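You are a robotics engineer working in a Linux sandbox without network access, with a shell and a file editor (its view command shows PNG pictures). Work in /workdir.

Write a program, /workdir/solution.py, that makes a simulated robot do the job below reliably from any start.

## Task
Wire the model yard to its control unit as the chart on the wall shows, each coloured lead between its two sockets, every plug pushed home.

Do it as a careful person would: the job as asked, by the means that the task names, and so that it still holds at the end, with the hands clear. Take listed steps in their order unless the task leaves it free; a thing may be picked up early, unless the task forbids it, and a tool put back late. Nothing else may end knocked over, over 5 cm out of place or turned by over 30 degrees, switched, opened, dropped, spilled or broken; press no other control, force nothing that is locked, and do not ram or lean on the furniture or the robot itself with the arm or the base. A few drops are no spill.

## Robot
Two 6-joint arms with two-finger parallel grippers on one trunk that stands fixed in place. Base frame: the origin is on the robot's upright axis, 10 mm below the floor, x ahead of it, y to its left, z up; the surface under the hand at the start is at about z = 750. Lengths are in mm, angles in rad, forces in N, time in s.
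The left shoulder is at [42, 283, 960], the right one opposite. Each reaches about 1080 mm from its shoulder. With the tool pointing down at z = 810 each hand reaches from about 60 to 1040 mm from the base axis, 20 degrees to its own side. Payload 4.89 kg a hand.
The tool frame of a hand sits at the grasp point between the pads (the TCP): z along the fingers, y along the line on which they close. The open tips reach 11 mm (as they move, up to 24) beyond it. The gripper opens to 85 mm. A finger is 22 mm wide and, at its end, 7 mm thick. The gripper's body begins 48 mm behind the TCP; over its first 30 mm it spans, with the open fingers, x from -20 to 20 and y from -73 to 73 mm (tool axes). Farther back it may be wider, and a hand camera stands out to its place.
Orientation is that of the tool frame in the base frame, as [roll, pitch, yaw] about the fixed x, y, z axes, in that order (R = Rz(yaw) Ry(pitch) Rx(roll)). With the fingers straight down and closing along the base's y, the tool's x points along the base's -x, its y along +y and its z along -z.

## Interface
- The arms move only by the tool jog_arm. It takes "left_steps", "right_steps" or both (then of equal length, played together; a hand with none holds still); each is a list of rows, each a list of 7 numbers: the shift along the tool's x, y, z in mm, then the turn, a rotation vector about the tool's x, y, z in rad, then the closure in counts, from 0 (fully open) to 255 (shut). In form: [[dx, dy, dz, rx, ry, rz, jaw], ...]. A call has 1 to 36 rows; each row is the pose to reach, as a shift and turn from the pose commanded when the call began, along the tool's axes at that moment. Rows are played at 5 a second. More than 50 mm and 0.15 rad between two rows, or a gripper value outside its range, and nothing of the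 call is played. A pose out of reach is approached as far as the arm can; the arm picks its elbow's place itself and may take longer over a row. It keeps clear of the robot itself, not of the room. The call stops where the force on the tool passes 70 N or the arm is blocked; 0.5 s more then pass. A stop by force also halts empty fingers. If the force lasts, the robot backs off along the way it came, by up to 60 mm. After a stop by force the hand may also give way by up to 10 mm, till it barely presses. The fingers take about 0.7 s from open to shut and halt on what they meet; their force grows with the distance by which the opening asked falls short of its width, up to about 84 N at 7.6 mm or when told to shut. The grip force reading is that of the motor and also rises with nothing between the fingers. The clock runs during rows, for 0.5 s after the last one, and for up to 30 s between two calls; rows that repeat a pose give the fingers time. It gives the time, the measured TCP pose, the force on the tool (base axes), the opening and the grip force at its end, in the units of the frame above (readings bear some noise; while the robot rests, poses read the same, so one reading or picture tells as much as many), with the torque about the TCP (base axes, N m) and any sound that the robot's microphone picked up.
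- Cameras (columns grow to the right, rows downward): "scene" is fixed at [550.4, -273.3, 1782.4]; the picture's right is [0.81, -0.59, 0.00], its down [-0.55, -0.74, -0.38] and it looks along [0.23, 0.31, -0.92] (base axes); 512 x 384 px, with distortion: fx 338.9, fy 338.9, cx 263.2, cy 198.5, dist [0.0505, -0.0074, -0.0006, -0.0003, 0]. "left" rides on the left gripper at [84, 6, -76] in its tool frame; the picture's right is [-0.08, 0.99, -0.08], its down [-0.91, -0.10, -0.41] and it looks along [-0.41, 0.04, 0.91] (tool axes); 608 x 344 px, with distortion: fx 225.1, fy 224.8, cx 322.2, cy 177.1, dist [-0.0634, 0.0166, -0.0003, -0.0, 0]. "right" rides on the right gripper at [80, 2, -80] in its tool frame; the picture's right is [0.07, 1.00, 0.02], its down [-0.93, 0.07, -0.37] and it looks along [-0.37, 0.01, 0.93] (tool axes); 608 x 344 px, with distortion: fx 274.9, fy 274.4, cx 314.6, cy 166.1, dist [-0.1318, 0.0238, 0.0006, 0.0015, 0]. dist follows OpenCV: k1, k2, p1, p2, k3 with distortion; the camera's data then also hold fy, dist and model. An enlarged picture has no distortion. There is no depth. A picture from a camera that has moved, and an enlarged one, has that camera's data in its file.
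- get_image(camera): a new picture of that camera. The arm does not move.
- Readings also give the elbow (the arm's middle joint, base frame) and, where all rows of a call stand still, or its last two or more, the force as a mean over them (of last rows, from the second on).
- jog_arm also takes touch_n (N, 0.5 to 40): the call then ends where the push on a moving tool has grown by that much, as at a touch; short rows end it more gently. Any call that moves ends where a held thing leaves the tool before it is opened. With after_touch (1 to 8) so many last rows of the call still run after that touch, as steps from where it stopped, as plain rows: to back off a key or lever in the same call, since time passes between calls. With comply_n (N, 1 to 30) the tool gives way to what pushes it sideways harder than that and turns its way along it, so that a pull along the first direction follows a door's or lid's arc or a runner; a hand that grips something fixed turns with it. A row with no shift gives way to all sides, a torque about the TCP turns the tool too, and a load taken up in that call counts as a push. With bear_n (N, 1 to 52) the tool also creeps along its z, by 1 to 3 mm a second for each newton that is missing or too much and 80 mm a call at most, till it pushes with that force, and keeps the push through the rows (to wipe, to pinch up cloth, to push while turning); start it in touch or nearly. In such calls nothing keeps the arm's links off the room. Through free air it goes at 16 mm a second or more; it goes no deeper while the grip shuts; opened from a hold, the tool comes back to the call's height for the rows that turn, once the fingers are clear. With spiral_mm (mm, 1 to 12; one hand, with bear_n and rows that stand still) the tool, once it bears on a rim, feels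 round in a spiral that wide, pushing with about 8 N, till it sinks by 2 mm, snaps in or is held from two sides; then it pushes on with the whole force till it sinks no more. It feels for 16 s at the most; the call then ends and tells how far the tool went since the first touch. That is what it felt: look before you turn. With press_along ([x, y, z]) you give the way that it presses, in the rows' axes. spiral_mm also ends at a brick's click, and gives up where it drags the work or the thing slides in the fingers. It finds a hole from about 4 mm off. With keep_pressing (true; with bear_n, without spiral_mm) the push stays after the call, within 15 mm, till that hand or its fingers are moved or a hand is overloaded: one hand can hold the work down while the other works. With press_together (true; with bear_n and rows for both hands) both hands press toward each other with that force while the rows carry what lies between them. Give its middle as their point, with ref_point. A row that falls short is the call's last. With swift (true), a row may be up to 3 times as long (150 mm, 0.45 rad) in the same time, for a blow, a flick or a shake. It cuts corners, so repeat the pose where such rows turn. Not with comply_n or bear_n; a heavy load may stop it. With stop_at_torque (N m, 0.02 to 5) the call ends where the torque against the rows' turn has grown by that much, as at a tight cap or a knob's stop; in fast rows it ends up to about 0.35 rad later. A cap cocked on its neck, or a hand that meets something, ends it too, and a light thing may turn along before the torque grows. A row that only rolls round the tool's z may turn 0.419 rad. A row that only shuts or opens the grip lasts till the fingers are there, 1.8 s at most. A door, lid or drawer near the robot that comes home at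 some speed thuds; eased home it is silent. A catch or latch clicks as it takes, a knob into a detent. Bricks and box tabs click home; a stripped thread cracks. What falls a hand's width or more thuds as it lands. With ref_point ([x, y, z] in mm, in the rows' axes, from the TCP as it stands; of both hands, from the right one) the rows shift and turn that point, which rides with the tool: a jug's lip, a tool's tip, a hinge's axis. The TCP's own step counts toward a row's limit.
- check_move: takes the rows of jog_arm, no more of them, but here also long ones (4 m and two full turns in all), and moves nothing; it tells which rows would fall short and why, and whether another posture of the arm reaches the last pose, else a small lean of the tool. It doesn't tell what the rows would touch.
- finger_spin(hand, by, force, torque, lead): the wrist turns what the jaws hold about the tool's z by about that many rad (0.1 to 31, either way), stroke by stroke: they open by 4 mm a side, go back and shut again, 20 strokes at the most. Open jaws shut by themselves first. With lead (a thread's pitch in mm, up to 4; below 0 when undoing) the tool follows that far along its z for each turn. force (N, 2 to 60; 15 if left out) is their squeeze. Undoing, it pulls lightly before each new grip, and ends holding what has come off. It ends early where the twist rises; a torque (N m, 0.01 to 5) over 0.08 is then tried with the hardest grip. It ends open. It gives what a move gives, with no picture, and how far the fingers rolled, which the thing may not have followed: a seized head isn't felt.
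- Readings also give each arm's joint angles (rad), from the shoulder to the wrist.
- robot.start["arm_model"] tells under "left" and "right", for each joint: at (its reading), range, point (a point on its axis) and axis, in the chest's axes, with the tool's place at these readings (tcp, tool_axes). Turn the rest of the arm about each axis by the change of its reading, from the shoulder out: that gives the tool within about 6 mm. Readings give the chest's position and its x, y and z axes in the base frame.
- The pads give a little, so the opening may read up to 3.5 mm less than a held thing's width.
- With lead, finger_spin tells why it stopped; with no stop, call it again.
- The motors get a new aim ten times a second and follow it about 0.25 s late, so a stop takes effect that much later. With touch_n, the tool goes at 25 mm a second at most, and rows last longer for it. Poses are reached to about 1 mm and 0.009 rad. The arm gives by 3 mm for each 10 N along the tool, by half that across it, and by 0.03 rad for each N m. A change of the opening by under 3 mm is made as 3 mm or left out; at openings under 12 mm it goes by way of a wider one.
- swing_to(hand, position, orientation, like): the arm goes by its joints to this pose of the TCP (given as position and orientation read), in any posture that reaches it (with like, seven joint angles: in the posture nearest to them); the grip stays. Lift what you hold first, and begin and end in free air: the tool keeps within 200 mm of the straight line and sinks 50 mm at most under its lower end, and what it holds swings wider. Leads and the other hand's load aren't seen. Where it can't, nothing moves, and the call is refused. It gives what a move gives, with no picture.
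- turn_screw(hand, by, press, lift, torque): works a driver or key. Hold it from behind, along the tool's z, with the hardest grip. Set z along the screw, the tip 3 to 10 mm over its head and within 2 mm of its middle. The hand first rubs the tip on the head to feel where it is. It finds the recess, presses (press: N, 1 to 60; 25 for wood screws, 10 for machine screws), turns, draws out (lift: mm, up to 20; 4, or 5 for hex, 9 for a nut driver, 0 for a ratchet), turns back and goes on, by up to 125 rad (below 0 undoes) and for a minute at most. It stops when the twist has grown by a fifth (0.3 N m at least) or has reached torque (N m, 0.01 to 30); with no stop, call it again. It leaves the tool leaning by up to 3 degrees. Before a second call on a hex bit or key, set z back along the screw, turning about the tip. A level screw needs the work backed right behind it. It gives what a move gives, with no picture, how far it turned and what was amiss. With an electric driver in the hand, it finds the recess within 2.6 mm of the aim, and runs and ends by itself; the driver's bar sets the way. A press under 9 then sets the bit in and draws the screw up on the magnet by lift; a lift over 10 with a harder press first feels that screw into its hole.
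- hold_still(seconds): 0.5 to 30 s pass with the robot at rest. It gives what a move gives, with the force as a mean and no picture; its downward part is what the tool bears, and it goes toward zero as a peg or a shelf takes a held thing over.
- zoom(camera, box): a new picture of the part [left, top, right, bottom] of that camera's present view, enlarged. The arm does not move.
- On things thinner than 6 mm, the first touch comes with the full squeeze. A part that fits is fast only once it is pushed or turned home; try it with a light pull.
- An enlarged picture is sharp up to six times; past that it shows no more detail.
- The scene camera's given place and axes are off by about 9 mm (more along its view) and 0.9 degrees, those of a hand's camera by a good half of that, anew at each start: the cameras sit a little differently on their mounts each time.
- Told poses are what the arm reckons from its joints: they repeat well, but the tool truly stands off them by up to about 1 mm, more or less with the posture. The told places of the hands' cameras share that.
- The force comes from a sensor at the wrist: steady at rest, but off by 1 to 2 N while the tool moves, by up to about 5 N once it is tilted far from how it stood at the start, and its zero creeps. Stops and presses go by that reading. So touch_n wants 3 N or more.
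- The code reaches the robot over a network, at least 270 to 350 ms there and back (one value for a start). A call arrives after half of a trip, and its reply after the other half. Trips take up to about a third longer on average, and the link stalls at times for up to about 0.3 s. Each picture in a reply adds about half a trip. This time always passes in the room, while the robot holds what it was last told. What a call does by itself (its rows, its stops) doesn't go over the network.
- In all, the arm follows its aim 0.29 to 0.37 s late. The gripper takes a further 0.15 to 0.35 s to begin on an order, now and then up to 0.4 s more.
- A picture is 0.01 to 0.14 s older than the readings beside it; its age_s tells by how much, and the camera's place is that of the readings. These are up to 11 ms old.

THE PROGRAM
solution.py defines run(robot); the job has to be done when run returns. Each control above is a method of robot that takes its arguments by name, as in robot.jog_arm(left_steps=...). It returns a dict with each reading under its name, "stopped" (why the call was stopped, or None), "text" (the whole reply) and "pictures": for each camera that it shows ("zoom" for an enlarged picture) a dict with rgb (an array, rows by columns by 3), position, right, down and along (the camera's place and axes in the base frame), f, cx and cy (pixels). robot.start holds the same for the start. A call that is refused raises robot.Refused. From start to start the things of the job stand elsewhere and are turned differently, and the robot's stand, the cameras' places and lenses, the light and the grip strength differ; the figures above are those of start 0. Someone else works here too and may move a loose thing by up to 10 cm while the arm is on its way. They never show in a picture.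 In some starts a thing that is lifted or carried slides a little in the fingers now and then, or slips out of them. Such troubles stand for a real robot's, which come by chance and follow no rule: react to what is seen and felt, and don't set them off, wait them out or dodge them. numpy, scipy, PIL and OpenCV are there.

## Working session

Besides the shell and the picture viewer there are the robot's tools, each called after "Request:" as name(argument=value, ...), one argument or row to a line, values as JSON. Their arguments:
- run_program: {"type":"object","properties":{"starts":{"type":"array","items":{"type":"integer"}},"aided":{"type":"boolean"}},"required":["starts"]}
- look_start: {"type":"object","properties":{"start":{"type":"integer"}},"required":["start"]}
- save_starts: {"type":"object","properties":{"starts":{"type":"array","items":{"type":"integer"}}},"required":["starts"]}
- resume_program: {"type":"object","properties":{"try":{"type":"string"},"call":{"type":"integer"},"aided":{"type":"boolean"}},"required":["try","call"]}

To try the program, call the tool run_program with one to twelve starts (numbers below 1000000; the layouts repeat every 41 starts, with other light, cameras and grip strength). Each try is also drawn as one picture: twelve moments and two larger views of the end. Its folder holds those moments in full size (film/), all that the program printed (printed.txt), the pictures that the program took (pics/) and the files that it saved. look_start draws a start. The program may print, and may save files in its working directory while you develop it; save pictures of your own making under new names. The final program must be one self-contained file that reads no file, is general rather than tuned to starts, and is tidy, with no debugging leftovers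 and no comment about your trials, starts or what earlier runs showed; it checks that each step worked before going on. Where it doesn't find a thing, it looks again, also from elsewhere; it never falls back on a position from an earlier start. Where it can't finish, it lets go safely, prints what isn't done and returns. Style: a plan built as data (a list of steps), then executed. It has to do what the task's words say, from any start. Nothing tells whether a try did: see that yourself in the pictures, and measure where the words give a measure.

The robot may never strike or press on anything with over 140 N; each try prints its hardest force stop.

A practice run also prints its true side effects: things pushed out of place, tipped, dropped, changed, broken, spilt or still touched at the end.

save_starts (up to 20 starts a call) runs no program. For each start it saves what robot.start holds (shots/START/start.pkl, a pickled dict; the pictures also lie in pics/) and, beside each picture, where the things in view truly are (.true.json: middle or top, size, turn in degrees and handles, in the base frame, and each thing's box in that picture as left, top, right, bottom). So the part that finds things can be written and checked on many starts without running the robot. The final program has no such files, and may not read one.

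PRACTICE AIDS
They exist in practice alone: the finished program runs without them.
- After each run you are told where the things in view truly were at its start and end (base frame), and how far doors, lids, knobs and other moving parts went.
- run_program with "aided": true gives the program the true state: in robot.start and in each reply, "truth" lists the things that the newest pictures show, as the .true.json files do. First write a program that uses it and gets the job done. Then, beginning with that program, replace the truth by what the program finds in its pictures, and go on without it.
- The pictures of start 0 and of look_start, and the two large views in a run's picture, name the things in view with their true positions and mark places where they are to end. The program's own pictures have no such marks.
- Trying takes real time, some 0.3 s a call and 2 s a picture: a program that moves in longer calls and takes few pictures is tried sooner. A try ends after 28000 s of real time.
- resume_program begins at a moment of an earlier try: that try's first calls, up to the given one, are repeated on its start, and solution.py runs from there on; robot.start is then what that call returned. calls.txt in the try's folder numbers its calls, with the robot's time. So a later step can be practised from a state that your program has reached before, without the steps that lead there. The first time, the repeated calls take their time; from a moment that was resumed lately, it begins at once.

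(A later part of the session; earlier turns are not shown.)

View /workdir/view/m.png

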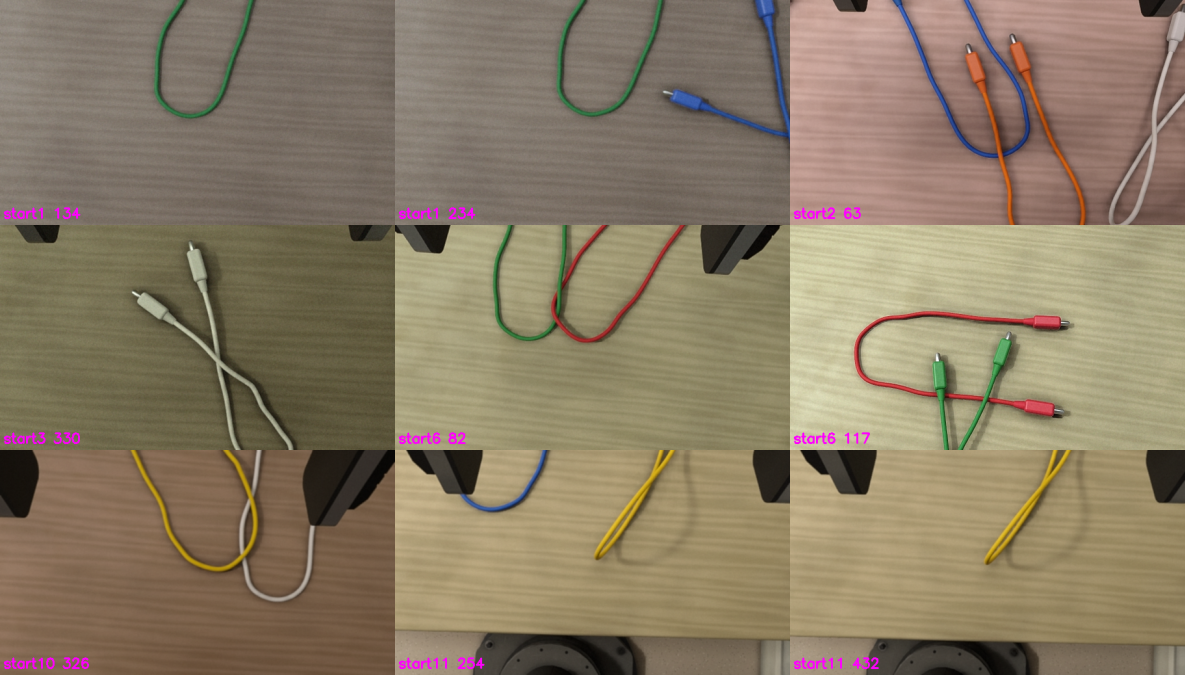

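```bash
cd /workdir && ls && wc -l src/*.py && cat src/a_base.py
```

```text
__pycache__
_lib.py
dev.py
ed.py
lg.py
mk.sh
mont.py
old
pics
pv.py
runs
shots
solution.py
src
start0
t_cal.py
t_chart.py
t_lay.py
t_v.py
view
  284 src/a_base.py
  107 src/b_yard.py
  187 src/d_leads.py
   71 src/e_chart.py
  141 src/f_eyes.py
  430 src/g_job.py
   39 src/z_dev.py
 1259 total
"""Wires the model yard to its control unit as the chart on the wall shows."""
from collections import Counter
from contextlib import suppress
from dataclasses import dataclass, replace
from itertools import permutations, product

import cv2
import numpy as np
from scipy import ndimage
from scipy.optimize import least_squares, linear_sum_assignment, minimize
from scipy.spatial import cKDTree
from scipy.spatial.transform import Rotation

HANDS = {"left": 1, "right": -1}                # which way each hand's side lies
UP = np.array([0.0, 0.0, 1.0])
FINGERS_DOWN = np.diag([-1.0, 1.0, -1.0])
OPEN, SHUT = 85.0, 0.0                          # openings, mm
UNSEEN, TABLE = -2, -1                          # labels of pixels that show no lead


class Trouble(Exception):
    """A step did not work."""


# ---------------------------------------------------------------- geometry

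def unit(v):
    return v / np.linalg.norm(v, axis=-1, keepdims=True)


def wrap(angle):
    return (angle + np.pi) % (2 * np.pi) - np.pi


def heading(yaw):
    return np.array([np.cos(yaw), np.sin(yaw), 0.0])


def turn(yaw, pitch=0.0, roll=0.0):
    """Axes (forward, left, up) of a thing with this heading and its nose raised by pitch."""
    return Rotation.from_euler("ZYX", [yaw, -pitch, roll]).as_matrix()


def angles_of(axes):
    yaw, down, roll = Rotation.from_matrix(axes).as_euler("ZYX")
    return np.array([yaw, -down, roll])


def pose(point, yaw=0.0, pitch=0.0, roll=0.0):
    """A hand's pose. With all angles 0 the fingers point down and the camera looks ahead."""
    return np.array([*point, yaw, pitch, roll], float)


def raised(at, height):
    return np.array([at[0], at[1], height, *at[3:]])


def other(hand):
    return "right" if hand == "left" else "left"


def meet(origins, rays):
    """The point nearest to all the rays."""
    across = [np.eye(3) - np.outer(r, r) for r in rays]
    return np.linalg.solve(sum(across), sum(a @ o for a, o in zip(across, origins)))


class View:
    """A picture with its camera; fix is the camera's mounting error (shift, turn)."""

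    def __init__(self, shot, fix=np.zeros(6)):
        told = np.array([shot["right"], shot["down"], shot["along"]], float).T
        self.shot, self.rgb = shot, shot["rgb"]
        self.origin = np.array(shot["position"], float) + told @ fix[:3]
        self.axes = told @ Rotation.from_rotvec(fix[3:]).as_matrix()
        self.lens = np.array([[shot["f"], 0, shot["cx"]],
                              [0, shot.get("fy", shot["f"]), shot["cy"]], [0, 0, 1.0]])
        self.dist = np.array(shot.get("dist", np.zeros(5)), float)
        self.size = np.array(self.rgb.shape[1::-1])
        self.hidden = np.zeros(self.rgb.shape[:2], bool)

    def project(self, points):
        q = (np.asarray(points, float) - self.origin) @ self.axes
        depth = np.maximum(q[..., 2], 1e-3)
        x, y = np.clip(q[..., 0] / depth, -9, 9), np.clip(q[..., 1] / depth, -9, 9)
        k1, k2, p1, p2, _ = self.dist
        r2 = np.minimum(x * x + y * y, 4.0)
        bend = 1 + k1 * r2 + k2 * r2 * r2
        u = x * bend + 2 * p1 * x * y + p2 * (r2 + 2 * x * x)
        v = y * bend + 2 * p2 * x * y + p1 * (r2 + 2 * y * y)
        return np.stack([u, v], -1) * np.diag(self.lens)[:2] + self.lens[:2, 2]

    def rays(self, pixels):
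        flat = cv2.undistortPoints(np.array(pixels, float).reshape(-1, 1, 2), self.lens, self.dist)
        return unit(np.c_[flat[:, 0], np.ones(len(flat))] @ self.axes.T)

    def on_plane(self, pixels, point, normal):
        rays = self.rays(pixels)
        return self.origin + rays * ((point - self.origin) @ normal / (rays @ normal))[:, None]

    def shows(self, points, margin=0):
        pixels = self.project(points)
        return np.all((pixels >= margin) & (pixels <= self.size - 1 - margin), -1)

    def sample(self, cells):
        """What the picture shows at a grid of points."""
        pixels = self.project(cells).astype(np.float32)
        return cv2.remap(self.rgb, pixels[..., 0], pixels[..., 1], cv2.INTER_LINEAR).astype(np.float32)

    def labels_at(self, points, labels):
        pixels = np.clip(np.rint(self.project(points)), -1, self.size).astype(int) + 1
        return np.pad(labels, 1, constant_values=UNSEEN)[pixels[..., 1], pixels[..., 0]]

    def hide_fingers(self, at, opening):
        """Marks what the fingers of a hand at this pose cover."""
        mask = np.zeros(self.hidden.shape, np.uint8)
        for sections in (((-25, 12, 13), (15, 14, 26)), ((10, 14, 26), (45, 20, 75))):
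            corners = [[a * deep, b * (wide + opening / 2), high] for high, deep, wide in sections
                       for a in (-1, 1) for b in (-1, 1)]
            pixels = self.project(at[:3] + corners @ turn(*at[3:]).T)
            cv2.fillConvexPoly(mask, cv2.convexHull(pixels.astype(np.int32)), 1)
        self.hidden = mask > 0
        return self


def grid(origin, down, rows, right, columns):
    return origin + np.asarray(rows)[:, None, None] * down + np.asarray(columns)[None, :, None] * right


# ---------------------------------------------------------------- the robot

class Arm:
    """Where an arm's wrist stands for a pose of its hand."""

    def __init__(self, model, chest, side):
        base, _, _, elbow, wrist, offset, flange = np.array(model["point"], float)
        axes, tcp = np.array(model["axis"], float), np.array(model["tcp"], float)
        self.base, self.side = base + chest, side
        self.span = sum(np.linalg.norm(np.cross(link, axes[1])) for link in (elbow - base, wrist - elbow))
        self.inset = abs((offset - base) @ axes[1])
        self.setback = abs((flange - offset) @ axes[5])
        self.length = abs((tcp - offset) @ axes[6])
        self.twist = model["range"][-1][1]

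    def wrist(self, at):
        """The forearm's end and the last joint's angle."""
        forward, _, up = turn(*at[3:]).T
        knuckle = at[:3] + self.length * up
        way = (knuckle - self.base)[:2]
        plane = np.arctan2(way[1], way[0]) + self.side * np.arcsin(min(1.0, self.inset / np.linalg.norm(way)))
        left = heading(plane + np.pi / 2)
        ahead = unit(np.cross(left, up))
        twist = np.arctan2(np.cross(ahead, forward) @ up, ahead @ forward)
        twist += 2 * np.pi * np.round((at[3] - plane - twist) / (2 * np.pi))
        return knuckle - self.setback * ahead + self.side * self.inset * left, twist

    def reaches(self, at):
        wrist, twist = self.wrist(at)
        return 0.3 < np.linalg.norm(wrist - self.base) / self.span < 0.975 and abs(twist) < self.twist - 0.07


class Rig:
    """Moves the hands by poses in the base frame and takes corrected pictures."""

    def __init__(self, robot):
        self.robot, self.reading = robot, robot.start
        self.snapped = False                    # whether a plug was last heard going in, not coming out
        self.arms = {hand: Arm(robot.start["arm_model"][hand], np.array(robot.start["chest position"]), side)
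                     for hand, side in HANDS.items()}
        self.opening = {hand: OPEN for hand in HANDS}
        self.aim = {hand: np.zeros(6) for hand in HANDS}
        self.aim = {hand: self.at(hand) for hand in HANDS}
        self.fix = {hand: np.zeros(6) for hand in HANDS}
        self.first = {hand: (robot.start["pictures"].get(hand) or self.shot(hand), self.at(hand))
                      for hand in HANDS}

    def at(self, hand):
        tool = Rotation.from_euler("xyz", self.reading[hand + "_orientation"]).as_matrix()
        yaw, pitch, roll = angles_of(tool @ FINGERS_DOWN)
        return pose(self.reading[hand + "_position"], self.aim[hand][3] + wrap(yaw - self.aim[hand][3]), pitch, roll)

    def width(self, hand):
        return self.reading[hand + "_grip_width"]

    def force(self, hand):
        return np.array(self.reading.get(hand + "_mean force", self.reading[hand + "_ft_force"]))

    def rows(self, hand, poses):
        aim = self.aim[hand]
        tool = turn(*aim[3:]) @ FINGERS_DOWN
        jaw = float(np.clip(255 * (1 - self.opening[hand] / OPEN), 0, 255))
        return [[*map(float, tool.T @ (p[:3] - aim[:3])),
                 *map(float, Rotation.from_matrix(tool.T @ turn(*p[3:]) @ FINGERS_DOWN).as_rotvec()), jaw]
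                for p in poses]

    def play(self, poses, **options):
        """Plays {hand: poses}; gives the reason if the call was stopped."""
        steps = {hand + "_steps": self.rows(hand, rows) for hand, rows in poses.items()}
        self.reading = self.robot.jog_arm(**steps, **options)
        heard = str(self.reading.get("heard"))
        if "snap" in heard or "pop" in heard:
            self.snapped = heard.rfind("snap") > heard.rfind("pop")
        for hand, rows in poses.items():
            self.aim[hand] = rows[-1]
            if self.reading["stopped"] or np.linalg.norm(self.at(hand)[:3] - rows[-1][:3]) > 2.5:
                self.aim[hand] = self.at(hand)
        return self.reading["stopped"]

    def path(self, hand, goals, step):
        poses, last = [], self.aim[hand]
        for goal in goals:
            count = int(max(np.linalg.norm(goal[:3] - last[:3]) / step,
                            np.linalg.norm(goal[3:] - last[3:]) / 0.12)) + 1
            poses += [last + (goal - last) * (k + 1) / count for k in range(count)]
            last = goal
        return poses

    def move_all(self, goals, step=40.0, **options):
        """Takes each hand through its goals on straight lines; gives the reason if stopped."""
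        paths = {hand: self.path(hand, way, step) for hand, way in goals.items()}
        count = max(map(len, paths.values()))
        for start in range(0, count, 24):
            part = range(start, min(start + 24, count))
            stopped = self.play({hand: [way[min(k, len(way) - 1)] for k in part] for hand, way in paths.items()},
                                **options)
            if stopped:
                return stopped
        return None

    def move(self, hand, *goals, opening=None, **options):
        if opening is not None:
            self.opening[hand] = opening
        return self.move_all({hand: goals}, **options)

    def settle(self, hand, goal):
        """Takes out what a free hand still stands off its goal."""
        for _ in range(3):
            if np.linalg.norm(self.at(hand)[:3] - goal[:3]) < 0.45:
                break
            self.aim[hand] = pose(self.at(hand)[:3], *self.aim[hand][3:])
            self.play({hand: [goal]})

    def bear(self, hand, way, force):
        """Presses that way with this force, and gives way to the sides."""
        along = way @ turn(*self.aim[hand][3:]) @ FINGERS_DOWN
        self.play({hand: [self.aim[hand]] * 8}, bear_n=force, comply_n=4, press_along=[*map(float, along)])
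        self.aim[hand] = self.at(hand)

    def grip(self, hand, opening):
        self.opening[hand] = opening
        self.play({hand: [self.aim[hand]] * 2})
        return self.width(hand)

    def shot(self, camera):
        return self.robot.get_image(camera=camera)["pictures"][camera]

    def camera(self, hand, at=None):
        """The hand's camera as it stands with the hand at this pose (its picture is stale)."""
        shot, then = self.first[hand]
        at = self.at(hand) if at is None else at
        since = turn(*at[3:]) @ turn(*then[3:]).T
        moved = {key: since @ shot[key] for key in ("right", "down", "along")}
        moved["position"] = at[:3] + since @ (shot["position"] - then[:3])
        return View({**shot, **moved}, self.fix[hand])

    def zoom(self, hand, box):
        reply = self.robot.zoom(camera=hand, box=[int(edge) for edge in box])
        return View(reply["pictures"]["zoom"], self.fix[hand]).hide_fingers(self.at(hand), self.width(hand))

    def look(self, hand, points=None, margin=6):
        """A new picture; with points, enlarged around them."""
        if points is None:
            return View(self.shot(hand), self.fix[hand])
        camera = self.camera(hand)
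        pixels = camera.project(points).reshape(-1, 2)
        low = np.clip(pixels.min(0) - margin, 0, camera.size - 40)
        return self.zoom(hand, [*low, *np.clip(pixels.max(0) + margin, low + 40, camera.size)])

    def facing(self, hand, point, distance, yaw, slant):
        """The pose from which the camera looks straight at the point, slant (rad) ahead of straight down."""
        along = self.camera(hand, np.zeros(6)).axes[:, 2]
        pitch = slant - np.arctan2(along[0], -along[2])
        camera = self.camera(hand, pose(np.zeros(3), yaw, pitch))
        return pose(point - distance * camera.axes[:, 2] - camera.origin, yaw, pitch)
```

```bash
cd /workdir && cat src/g_job.py | head -330
```

```text
# ---------------------------------------------------------------- handling

PLUG_OPENING, CORD_OPENING = 20.0, 15.0
SEARCH = ((0, 0), (0, 2.4), (0, -2.4), (2.4, 0), (-2.4, 0), (0, 4.8), (0, -4.8))    # around a socket: left, up


def room(spot, opening, own, foreign):
    """How far the open fingers stay from other things when they come down on either side of a spot."""
    local = spot.local(own)
    beside = np.abs(local[:, 1]) > opening / 2 - 0.5
    things = np.abs(np.vstack([local[beside], spot.local(foreign)]))
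    return np.min(np.max(things - FINGER - [0, opening / 2], axis=1), initial=50.0)


def gap(points, others):
    return cKDTree(others).query(points)[0].min() if len(points) and len(others) else np.inf


def cheapest(options):
    """The choice of the least cost among (cost, choice), or None."""
    return min(options, key=lambda option: option[0], default=(0, None))[1]


class Job:
    """The steps that a plan is made of, and what is known of the wiring so far."""

    def __init__(self, robot):
        self.rig = Rig(robot)
        self.eyes = Eyes(self.rig)
        self.wiring = {}                        # colour: its sockets, from the left
        self.seated = {}                        # socket: colour of the plug in it
        self.failures = Counter()               # by colour
        self.last_seen = {}                     # colour: about where its loose plugs are
        self.surveyed = None                    # the layout, till something is moved
        self.inspected = False

    @property
    def yard(self):
        return self.eyes.yard

    def layout(self):
        if self.surveyed is None:
            self.surveyed = self.eyes.survey(self.seated)
            self.last_seen = {colour: np.mean([plug.middle for plug in plugs], 0)
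                              for colour, plugs in self.surveyed.plugs.items() if plugs}
            print('survey', {c: [tell(self.yard, p) for p in ps] for c, ps in self.surveyed.plugs.items() if ps})  # dev
        return self.surveyed

    def open_sockets(self, colour):
        return [socket for socket in self.wiring[colour] if socket not in self.seated]

    def is_loose(self, colour):
        return colour not in self.seated.values()

    def side_of(self, colour):
        points = self.layout().points[colour]
        return self.yard.side(points).mean() if len(points) else self.lane(colour)

    def lane(self, colour):
        """How far to the left the middle between the lead's sockets lies."""
        return self.yard.side(self.yard.sockets[list(self.wiring[colour])]).mean()

    def beyond_loop(self, colour, points):
        """How far points lie outside the place that a lead takes up once it is plugged in."""
        left, right = self.yard.side(self.yard.sockets[list(self.wiring[colour])])
        depth = 38 + np.sqrt(max(160 ** 2 - (left - right) ** 2 / 4, 0))
        sides = self.yard.side(points)
        return np.max([self.yard.out(points) - depth, sides - left, right - sides], 0)

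    def blockers(self, colour):
        """The loose leads that this one would come to lie on."""
        return [lead for lead, points in self.layout().points.items()
                if lead != colour and self.is_loose(lead) and np.sum(self.beyond_loop(colour, points) < 20) > 12]

    # ---- gripping

    def plug_grip(self, plug, pitch):
        """The hand's pose around a level plug: a little behind its middle, the tips 2 mm short of its underside."""
        depth = (self.yard.scale * GIRTH / 2 - 2 - FINGER[0] * np.sin(pitch)) / np.cos(pitch)
        point = plug.middle - 3 * heading(plug.yaw) + (TIPS - depth) * turn(plug.yaw, pitch)[:, 2]
        return pose(point, plug.yaw, pitch)

    def home(self, socket, pitch):
        """The hand's pose around a plug that is home in this socket."""
        middle = self.yard.sockets[socket] - self.yard.scale * BODY / 2 * self.yard.inward
        return self.plug_grip(Spot(raised(middle, self.yard.middle[2] + 0.6), self.yard.yaw), pitch)

    def pitch_for(self, hand, socket):
        """The least lean with which the hand reaches the socket, or None."""
        return next((pitch for pitch in np.arange(0, 0.4, 0.04)
                     if self.eyes.allows(hand, self.home(socket, pitch))), None)

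    def take(self, hand, at, opening, least, most):
        """Comes down on something and grips it; its width has to lie between least and most."""
        rig = self.rig
        self.surveyed, self.inspected, rig.snapped = None, False, False
        self.eyes.travel({hand: at + pose(22 * UP)}, opening)
        rig.settle(hand, at + pose(22 * UP))
        if rig.move(hand, at, step=4, touch_n=6):
            print('touched', rig.at(hand) - at)  # dev
            if rig.at(hand)[2] > at[2] + 2.2:
                raise Trouble("the fingers came down on something")
            rig.move(hand, rig.at(hand) + pose(1.2 * UP))
        if not least - 1.6 < rig.grip(hand, SHUT) / self.yard.scale < most + 1.6:
            raise Trouble(f"the fingers shut on {rig.width(hand):.1f} mm")
        print('took', hand, rig.at(hand) - at, rig.width(hand), rig.force(hand))  # dev

    def carry(self, hand, *goals, **options):
        """Moves what the hand holds, and checks that it is still held."""
        width = self.rig.width(hand)
        stopped = self.rig.move(hand, *goals, **options)
        if self.rig.width(hand) < width / 2:
            raise Trouble("the lead slipped out of the fingers")
        if stopped:
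            raise Trouble(f"the hand was {stopped}")

    def release(self, hand):
        self.rig.aim[hand] = self.rig.at(hand)
        self.rig.grip(hand, max(CORD_OPENING, self.rig.width(hand) + 9))
        self.rig.move(hand, self.rig.at(hand) + pose(20 * UP), self.rig.at(hand) + pose(75 * UP), step=19)

    # ---- moving a loose lead

    def cord_spots(self, layout, colour):
        """The places where a lead's bare cord can be gripped."""
        own, foreign, found = layout.points[colour], layout.others(colour), []
        for point in own[::3]:
            near = own[np.linalg.norm(own - point, axis=1) < 11]
            if len(near) >= 12 and gap([point], [plug.middle for plug in layout.plugs[colour]]) > 42:
                spread, axes = np.linalg.eigh(np.cov(near[:, :2].T))
                spot = Spot(near.mean(0), np.arctan2(axes[1, 1], axes[0, 1]))
                if spread[0] < 8 and spread[1] > 25:
                    found.append(replace(spot, room=room(spot, CORD_OPENING, own, foreign)))
        return [spot for spot in found if spot.room > 0]

    def cord_grips(self, hand, spot):
        point = raised(spot.middle, self.yard.table + TIPS + 0.3)
        grips = [pose(point, spot.yaw + turns * np.pi) for turns in (-1, 0, 1)]
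        return [at for at in grips if self.eyes.allows(hand, at)]

    def places(self, colour, wishes, earlier=()):
        """[(cost, spot)] for laying a lead's plugs near a wish, out of the earlier leads' way; the best first."""
        yard = self.yard
        spots = [Spot(yard.point(out, side, 0), yard.yaw + yaw)
                 for out, side, yaw in product(range(120, 301, 15), range(-420, 421, 15), (0, 0.3, -0.3))]
        outline = np.array(list(product(range(-190, 51, 20), (-36, 0, 36), [0])))
        covered = np.array([spot.middle + outline @ turn(spot.yaw).T for spot in spots])
        space = cKDTree(self.layout().others(colour)).query(covered, distance_upper_bound=50)[0].min(1)
        costs = np.array([gap([spot.middle], wishes) + 100 * abs(spot.yaw - yard.yaw) for spot in spots])
        for lead in earlier:
            space = np.minimum(space, self.beyond_loop(lead, covered).min(1))
            costs += 1.5 * np.maximum(0, 130 - np.abs(yard.side(covered).mean(1) - self.lane(lead)))
        costs += 0.3 * np.maximum(0, 50 - space) ** 2
        return [(costs[k], spots[k]) for k in np.argsort(costs)]

    def lay_path(self, grip, ends, place):
        """Lifts a lead by its cord till it hangs, then lays it down with its ends at the place."""
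        reach = 178 * self.yard.scale
        toward = (np.mean(ends, 0) - grip[:3]) * [1, 1, 0]
        hang = max(reach, *np.linalg.norm(np.array(ends) - grip[:3], axis=1)) + 65
        yaw = grip[3] + wrap(place.yaw - np.arctan2(toward[1], toward[0]))
        arc = [(np.cos(1.3), hang)] + [(np.cos(a), (reach + 12) * np.sin(a)) for a in (1.3, 0.9, 0.5, 0.03)]
        return [grip + pose(0.1 * toward + 90 * UP), grip + pose(0.5 * toward + hang * UP)] + [
            pose(raised(place.middle - back * reach * heading(place.yaw), grip[2] + high), yaw) for back, high in arc]

    def best_move(self, hand, spot, ends, places):
        """(cost, grip, path, place) of the best way for this hand to take a lead to one of the places."""
        grips = [grip for grip in self.cord_grips(hand, spot)
                 if self.eyes.allows(hand, self.lay_path(grip, ends, places[0][1])[1])]
        for (cost, place), grip in product(places, sorted(grips, key=lambda at: abs(at[3]))):
            path = self.lay_path(grip, ends, place)
            if self.eyes.allows(hand, path[-1]) and self.eyes.allows(hand, path[2]):
                return cost, grip, path, place
        return np.inf, None, None, None

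    def shift(self, colour, places):
        """Lays a loose lead at one of the places. Held a little off its middle, its plugs land one behind the other."""
        layout = self.layout()
        spots = [spot for spot in self.cord_spots(layout, colour) if any(self.cord_grips(hand, spot) for hand in HANDS)]
        if not spots:
            raise Trouble(f"the {colour} cord lies free nowhere")
        ends = [plug.middle for plug in layout.plugs[colour]] or [min(layout.points[colour], key=self.yard.out)]
        bend = max(layout.points[colour], key=lambda point: gap([point], ends))
        wanted = cheapest((abs(gap([spot.middle], [bend]) - 20) - 3 * min(spot.room, 6), spot) for spot in spots)
        hand = cheapest((self.best_move(hand, wanted, ends, places)[0] - 0.01 * side * self.yard.side(bend), hand)
                        for hand, side in HANDS.items())
        spot = cheapest((gap([spot.middle], [wanted.middle]) - 2 * min(spot.room, 5), spot)
                        for spot in self.cord_spots(self.eyes.scan(hand, wanted.middle, self.seated), colour))
        if spot is None or gap([spot.middle], [wanted.middle]) > 25:
            raise Trouble(f"the {colour} cord is not where it was")
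        _, grip, path, place = self.best_move(hand, spot, ends, places)
        if grip is None:
            raise Trouble(f"the {colour} cord is out of reach")
        print('shift', colour, hand, tell(self.yard, spot), '->', tell(self.yard, place))  # dev
        self.take(hand, grip, CORD_OPENING, CORD, CORD)
        entangled = gap(layout.points[colour], layout.others(colour, among=self.seated.values())) < 15
        self.carry(hand, *path[:2], step=25, **({"touch_n": 10} if entangled else {}))
        self.carry(hand, *path[2:], step=25)
        self.release(hand)
        self.last_seen[colour] = place.middle

    def set_aside(self, colour, earlier):
        """Takes a lead back from where the leads that are plugged in earlier will hang."""
        sides = (self.lane(colour), self.side_of(colour))
        self.shift(colour, self.places(colour, [self.yard.point(260, side, 0) for side in sides], earlier))

    def fetch(self, colour):
        """Brings a lead in front of its sockets, unless it lies well where it is."""
        layout, yard, lane = self.layout(), self.yard, self.lane(colour)
        if self.blockers(colour):
            raise Trouble(f"other leads lie in the {colour} lead's place")
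        plugs = layout.plugs[colour]
        handy = (len(plugs) == 2 and self.failures[colour] < 2 and gap(layout.points[colour], layout.others(colour)) > 8
                 and all(abs(yard.side(plug.middle) - lane) < 150 and yard.out(plug.middle) < 320
                         and abs(plug.yaw - yard.yaw) < 0.9 for plug in plugs)
                 and self.best_way(self.free_plugs(layout, colour), self.wiring[colour])
                 and all(self.best_way([plug], self.wiring[colour]) and yard.out(plug.middle) > 75 for plug in plugs))
        if not handy:
            self.shift(colour, self.places(colour, [yard.point(190, lane, 0)]))

    # ---- plugging in

    def free_plugs(self, layout, colour):
        """The plugs that lie clear enough to be gripped, from the left."""
        plugs = [replace(plug, room=room(plug, PLUG_OPENING, layout.points[colour], layout.others(colour)))
                 for plug in layout.plugs[colour] if plug.match > 0.72]
        return sorted((plug for plug in plugs if plug.room > 1.5), key=lambda plug: -self.yard.side(plug.middle))

    def best_way(self, plugs, sockets):
        """(plug, hand, grip, socket) for taking one of the plugs to one of the sockets, or None."""
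        pairs = zip(plugs, sockets) if len(plugs) == len(sockets) else product(plugs, sockets)
        found = []
        for (plug, socket), (hand, side) in product(pairs, HANDS.items()):
            pitch = self.pitch_for(hand, socket)
            for askew in () if pitch is None else (0, 0.15, -0.15, 2 * np.pi, -2 * np.pi):
                grip = self.plug_grip(Spot(plug.middle, plug.yaw + askew), pitch)
                if self.eyes.allows(hand, grip):
                    cost = (gap([plug.middle], self.yard.sockets[[socket]]) + 200 * pitch + 20 * abs(askew)
                            - 8 * min(plug.room, 8) - 5 * side * np.sign(ROW[socket]))
                    found.append((cost, (plug, hand, grip, socket)))
        return cheapest(found)

    def look_at_plugs(self, colour):
        """The layout around the lead's loose plugs, from close by."""
        for _ in range(4):
            if colour not in self.last_seen:
                seen = self.layout()
            if colour not in self.last_seen:
                break
            point = self.last_seen.pop(colour)
            seen = self.eyes.scan(self.eyes.hand_near(point), point, self.seated)
            print('scan', colour, '%.0f %.0f' % (self.yard.out(point), self.yard.side(point)), [(tell(self.yard, p), round(room(p, PLUG_OPENING, seen.points[colour], seen.others(colour)))) for p in seen.plugs[colour]])  # dev
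            if seen.plugs[colour]:
                self.last_seen[colour] = np.mean([plug.middle for plug in seen.plugs[colour]], 0)
                if gap([point], [self.last_seen[colour]]) < 65:
                    break
        return seen

    def nudge(self, colour, seen):
        """Takes a plug that is hemmed in by the cord behind it, and lays it where there is room."""
        yard, options = self.yard, []
        anchors = yard.sockets[[socket for socket, lead in self.seated.items() if lead == colour]]
        for plug in seen.plugs[colour]:
            own = seen.points[colour]
            behind = plug.middle - 50 * heading(plug.yaw)
            spot = cheapest((gap([spot.middle], [behind]) + 2 * abs(plug.local(spot.middle)[1]) - 3 * min(spot.room, 5),
                             spot) for spot in self.cord_spots(seen, colour))
            if spot is None or gap([spot.middle], [behind]) > 90:
                continue
            things = np.vstack([seen.others(colour), own[np.abs(plug.local(own)[:, 1]) > 9]])
            for distance, way, hand in product((35, 60, 85), np.arange(12) * np.pi / 6, HANDS):
                step = distance * heading(way)
                goal = plug.middle + step
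                if 70 < yard.out(goal) < 400 and np.all(np.linalg.norm(anchors - goal, axis=1) < 320 * yard.scale):
                    cost = (0.1 * distance - min(gap([goal], things), 40) + 0.1 * gap([spot.middle], [behind])
                            + 0.1 * abs(yard.out(goal) - 230) + 3 * (hand != self.eyes.hand_near(goal)))
                    options += [(cost + abs(grip[3]), (hand, grip, step, goal)) for grip in self.cord_grips(hand, spot)
                                if self.eyes.allows(hand, grip + pose(step))]
        if not options:
            return
        hand, grip, step, self.last_seen[colour] = cheapest(options)
        print('nudge', colour, hand, tell(yard, Spot(grip[:3], grip[3])), step)  # dev
        self.take(hand, grip, CORD_OPENING, CORD, CORD)
        self.carry(hand, grip + pose(40 * UP), grip + pose(step + 40 * UP), grip + pose(step + 5 * UP), step=10)
        self.release(hand)

    def push(self, hand, home):
        """Pushes the held plug till it snaps in or goes no farther; gives how far short of home it stays."""
        rig, inward = self.rig, self.yard.inward
        rig.move(hand, home + pose(3 * inward), step=1.5, touch_n=7)
        for force in (28, 52, 52):
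            if not rig.snapped:
                rig.bear(hand, inward, force)
            short = (home - rig.at(hand))[:3] @ inward
            print('  push', force, rig.snapped, 'short %.1f side %.1f up %.1f' % (short, (rig.at(hand) - home)[:3] @ self.yard.left, (rig.at(hand) - home)[2]), rig.force(hand), rig.width(hand))  # dev
            if rig.snapped or short > PIN - 1.5:
                break
        rig.bear(hand, inward, 2)
        return short

    def take_plug(self, colour):
        """Grips one of the lead's loose plugs; gives the hand, the socket and the hand's pose there."""
        for nudges_left in (2, 1, 0):
            seen = self.look_at_plugs(colour)
            way = self.best_way(self.free_plugs(seen, colour), self.open_sockets(colour))
            if way:
                plug, hand, grip, socket = way
                print('plug', colour, hand, socket, 'pitch %.2f' % grip[4])  # dev
                self.take(hand, grip, PLUG_OPENING, GIRTH, DIAGONAL if plug.room > 4 else GIRTH)
                mate = max((end.middle for end in seen.plugs[colour]), key=lambda end: gap([end], [plug.middle]))
                pull = self.yard.sockets[socket] - mate
                self.last_seen[colour] = mate + pull * [1, 1, 0] * max(0.08, 1 - 240 / np.linalg.norm(pull))
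                on_edge = (self.rig.width(hand) - self.yard.scale * GIRTH) / 2
                return hand, socket, self.home(socket, grip[4]) + pose((self.rig.at(hand)[2] - grip[2] - on_edge) * UP)
            if nudges_left:
                self.nudge(colour, seen)
        for socket in set(self.wiring[colour]) & set(self.seated):
            self.unplug(socket)
        raise Trouble(f"no {colour} plug lies free")

    def plug_in(self, colour):
        """Puts one of the lead's loose plugs into one of its sockets."""
        rig, yard = self.rig, self.yard
        hand, socket, home = self.take_plug(colour)
        start, back = rig.aim[hand], pose(-(PIN + 4) * yard.inward)
        over = home + 3 * back + pose(25 * UP)
        self.carry(hand, raised(start, over[2]), over, home + 1.5 * back, home + back, step=25)
        for left, up in SEARCH:
```

```bash
cd /workdir && cat src/g_job.py | tail -n +331; cat src/z_dev.py; cat lg.py; cat ed.py; cat mk.sh
```

```text
            aim = home + pose(left * yard.left + up * UP)
            rig.settle(hand, aim + back)
            self.push(hand, aim)
            if rig.snapped:
                self.seated[socket] = colour
                return self.release(hand)
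            self.carry(hand, aim + 1.5 * back, step=5)
        self.put_down(hand, pose(start[:3], *home[3:]))
        raise Trouble(f"the {colour} plug did not go in")

    def put_down(self, hand, at):
        """Lays the plug that the hand holds in front of a socket back on the table."""
        over = self.rig.at(hand) + pose(25 * (UP - self.yard.inward))
        self.carry(hand, over, raised(at, over[2]), at + pose(6 * UP), step=5, touch_n=10)
        self.release(hand)

    def take_seated(self, socket):
        """Grips the plug in a socket; gives the hand and its pose."""
        hand = "left" if ROW[socket] > 0 else "right"
        home = self.home(socket, self.pitch_for(hand, socket) or 0.0)
        self.take(hand, home, PLUG_OPENING, GIRTH, DIAGONAL)
        return hand, home

    def unplug(self, socket):
        hand, home = self.take_seated(socket)
        self.carry(hand, home - pose(25 * self.yard.inward), step=4)
        del self.seated[socket]
        self.put_down(hand, home - pose(230 * self.yard.inward + 39 * self.yard.scale * UP))

    def inspect(self):
        """Looks at every plug; one that does not look home is felt for and pushed again."""
        for socket in self.eyes.doubtful_sockets(self.seated):
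            try:
                hand, home = self.take_seated(socket)
            except Trouble:
                del self.seated[socket]
                raise
            self.push(hand, home)
            self.release(hand)
        self.inspected = True

    # ---- the plan

    def read_chart(self):
        self.wiring = self.eyes.read_wiring()
        print(self.wiring)  # dev

    def let_go(self):
        """Lowers and releases whatever is held, and lifts the hands off the table."""
        self.surveyed, self.last_seen = None, {}
        for hand in HANDS:
            at = self.rig.at(hand)
            if self.rig.opening[hand] == SHUT and self.rig.width(hand) > 1.5:
                if at[2] > self.yard.table + 100:
                    self.rig.move(hand, raised(at, self.yard.table + 70), step=5, touch_n=8)
                self.release(hand)

    def plan(self):
        """The steps that are still to be done: [(action, *arguments)]."""
        order = sorted(filter(self.open_sockets, self.wiring), key=lambda lead: (
            self.failures[lead] // 3, self.is_loose(lead), abs(self.side_of(lead) - self.lane(lead))))
        steps, cleared = [], set()
        for colour in order:
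            cleared.add(colour)
            for lead in self.blockers(colour):
                if lead not in cleared:
                    steps.append((self.set_aside, lead, tuple(order[:order.index(lead)])))
                    cleared.add(lead)
            if self.is_loose(colour):
                steps.append((self.fetch, colour))
            steps += [(self.plug_in, colour) for _ in self.open_sockets(colour)]
        return steps + [(self.inspect,)] if steps or not self.inspected else []

    def execute(self, steps):
        """Does the steps in turn; gives False as soon as one does not work."""
        print('PLAN', [' '.join([s[0].__name__, *map(str, s[1:2])]) for s in steps if s[0].__name__ != 'plug_in'])  # dev
        for action, *arguments in steps:
            try:
                print('== %.0fs' % self.rig.reading['time'], action.__name__, *arguments)  # dev
                action(*arguments)
            except (Trouble, self.rig.robot.Refused) as trouble:
                print(f"{action.__name__}: {trouble}")
                self.failures.update(arguments[:1])
                self.let_go()
                return False
        return True


def main(robot):
    job = Job(robot)
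    eyes = job.eyes
    if job.execute([(eyes.find_yard,), (eyes.measure_sockets,), (job.read_chart,), (eyes.learn_colours,)]):
        for _ in range(ROUNDS):
            steps = job.plan()
            if not steps:
                break
            job.execute(steps)
        eyes.travel({}, OPEN)
    print('END', job.rig.reading['time'], len(job.seated), job.inspected, Counter(c['reply'].get('heard') for c in robot.calls))
ROUNDS = 6


import pickle, time, traceback
DUMP = {}
np.set_printoptions(precision=3, suppress=True, linewidth=200)


class Spy:
    def __init__(self, robot):
        self._r = robot; self.start = robot.start; self.Refused = robot.Refused; self.calls = []; self.last = robot.start

    def __getattr__(self, name):
        def call(**kw):
            r = getattr(self._r, name)(**kw)
            if 'left_position' in r: self.last = r
            self.calls.append(dict(name=name, kw=kw, reply=dict(r, pictures={n: dict(p, rgb=cv2.imencode('.png', p['rgb'])[1].tobytes()) for n, p in r.get('pictures', {}).items()}), state={k: v for k, v in self.last.items() if k not in ('pictures', 'truth', 'text')}, wall=time.time()))
            return r
        return call


def run(robot):
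    spy = Spy(robot); DUMP['spy'] = spy
    try:
        main(spy)
    except Exception:
        print(traceback.format_exc())
    del DUMP['spy']
    DUMP['calls'] = spy.calls; DUMP['start'] = robot.start
    pickle.dump(DUMP, open('dump.pkl', 'wb'))
    open('log.txt', 'w').write('\n'.join(LOG))


LOG = []
def print(*a):
    LOG.append('[%d] ' % len(DUMP['spy'].calls if 'spy' in DUMP else []) + ' '.join(str(x) for x in a))


def tell(yard, p):
    return 'o%.0f s%.0f a%.0f m%.2f' % (yard.out(p.middle), yard.side(p.middle), np.degrees(p.yaw - yard.yaw), p.match)
"""lg.py NNN [starts] [-v]: short logs"""
import sys,glob,re
n=sys.argv[1]; v='-v' in sys.argv; ss=[a for a in sys.argv[2:] if a[0]!='-']
for p in sorted(glob.glob(f'/workdir/runs/{n}_start*/log.txt'),key=lambda p:int(re.findall(r'start(\d+)',p)[0])):
    s=re.findall(r'start(\d+)',p)[0]
    if ss and s not in ss: continue
    L=open(p).read().split('\n'); T='\n'.join(L)
    print('#####',s,'shifts',T.count('] shift'),'nudges',T.count('] nudge'),'pushes',[T.count('push 28 True'),T.count('push 52 True')],'tries',T.count('push 28'))
    for l in L:
        if v:
            if not re.search(r'\] (took|survey|sightings|sockets|palette|\{)|home\?|== .*(plug_in|find|meas|read|learn)',l): print(re.sub(r' m0.00|[\'()]','',l)[:170])
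        elif re.search(r'\] (\w+: |END|nudge)|^[^\[]|Traceback',l): print(l[:170])
import re
def sub(f,a,b,n=1):
    p='/workdir/src/'+f; s=open(p).read(); assert s.count(a)>=1,('missing',a); assert n==0 or s.count(a)==n,('count',s.count(a),a); open(p,'w').write(s.replace(a,b))
def fn(f,name,new):
    "replace a def (or class) by new text"
    p='/workdir/src/'+f; L=open(p).read().split('\n')
    i=[k for k,l in enumerate(L) if re.match(r'\s*(def|class) %s\b'%name,l)]; assert len(i)==1,(name,i); i=i[0]
    ind=len(L[i])-len(L[i].lstrip()); j=i+1
    while j<len(L) and (not L[j].strip() or len(L[j])-len(L[j].lstrip())>ind): j+=1
    while not L[j-1].strip(): j-=1
    new=new.strip('\n')
    open(p,'w').write('\n'.join(L[:i]+(new.split('\n') if new else [])+L[j+(0 if new else 1):]))
cd /workdir; cat src/[a-h]*.py src/z_dev.py $1 > solution.py; python -m py_compile solution.py && (python -m pyflakes solution.py 2>/dev/null; wc -l solution.py)
```

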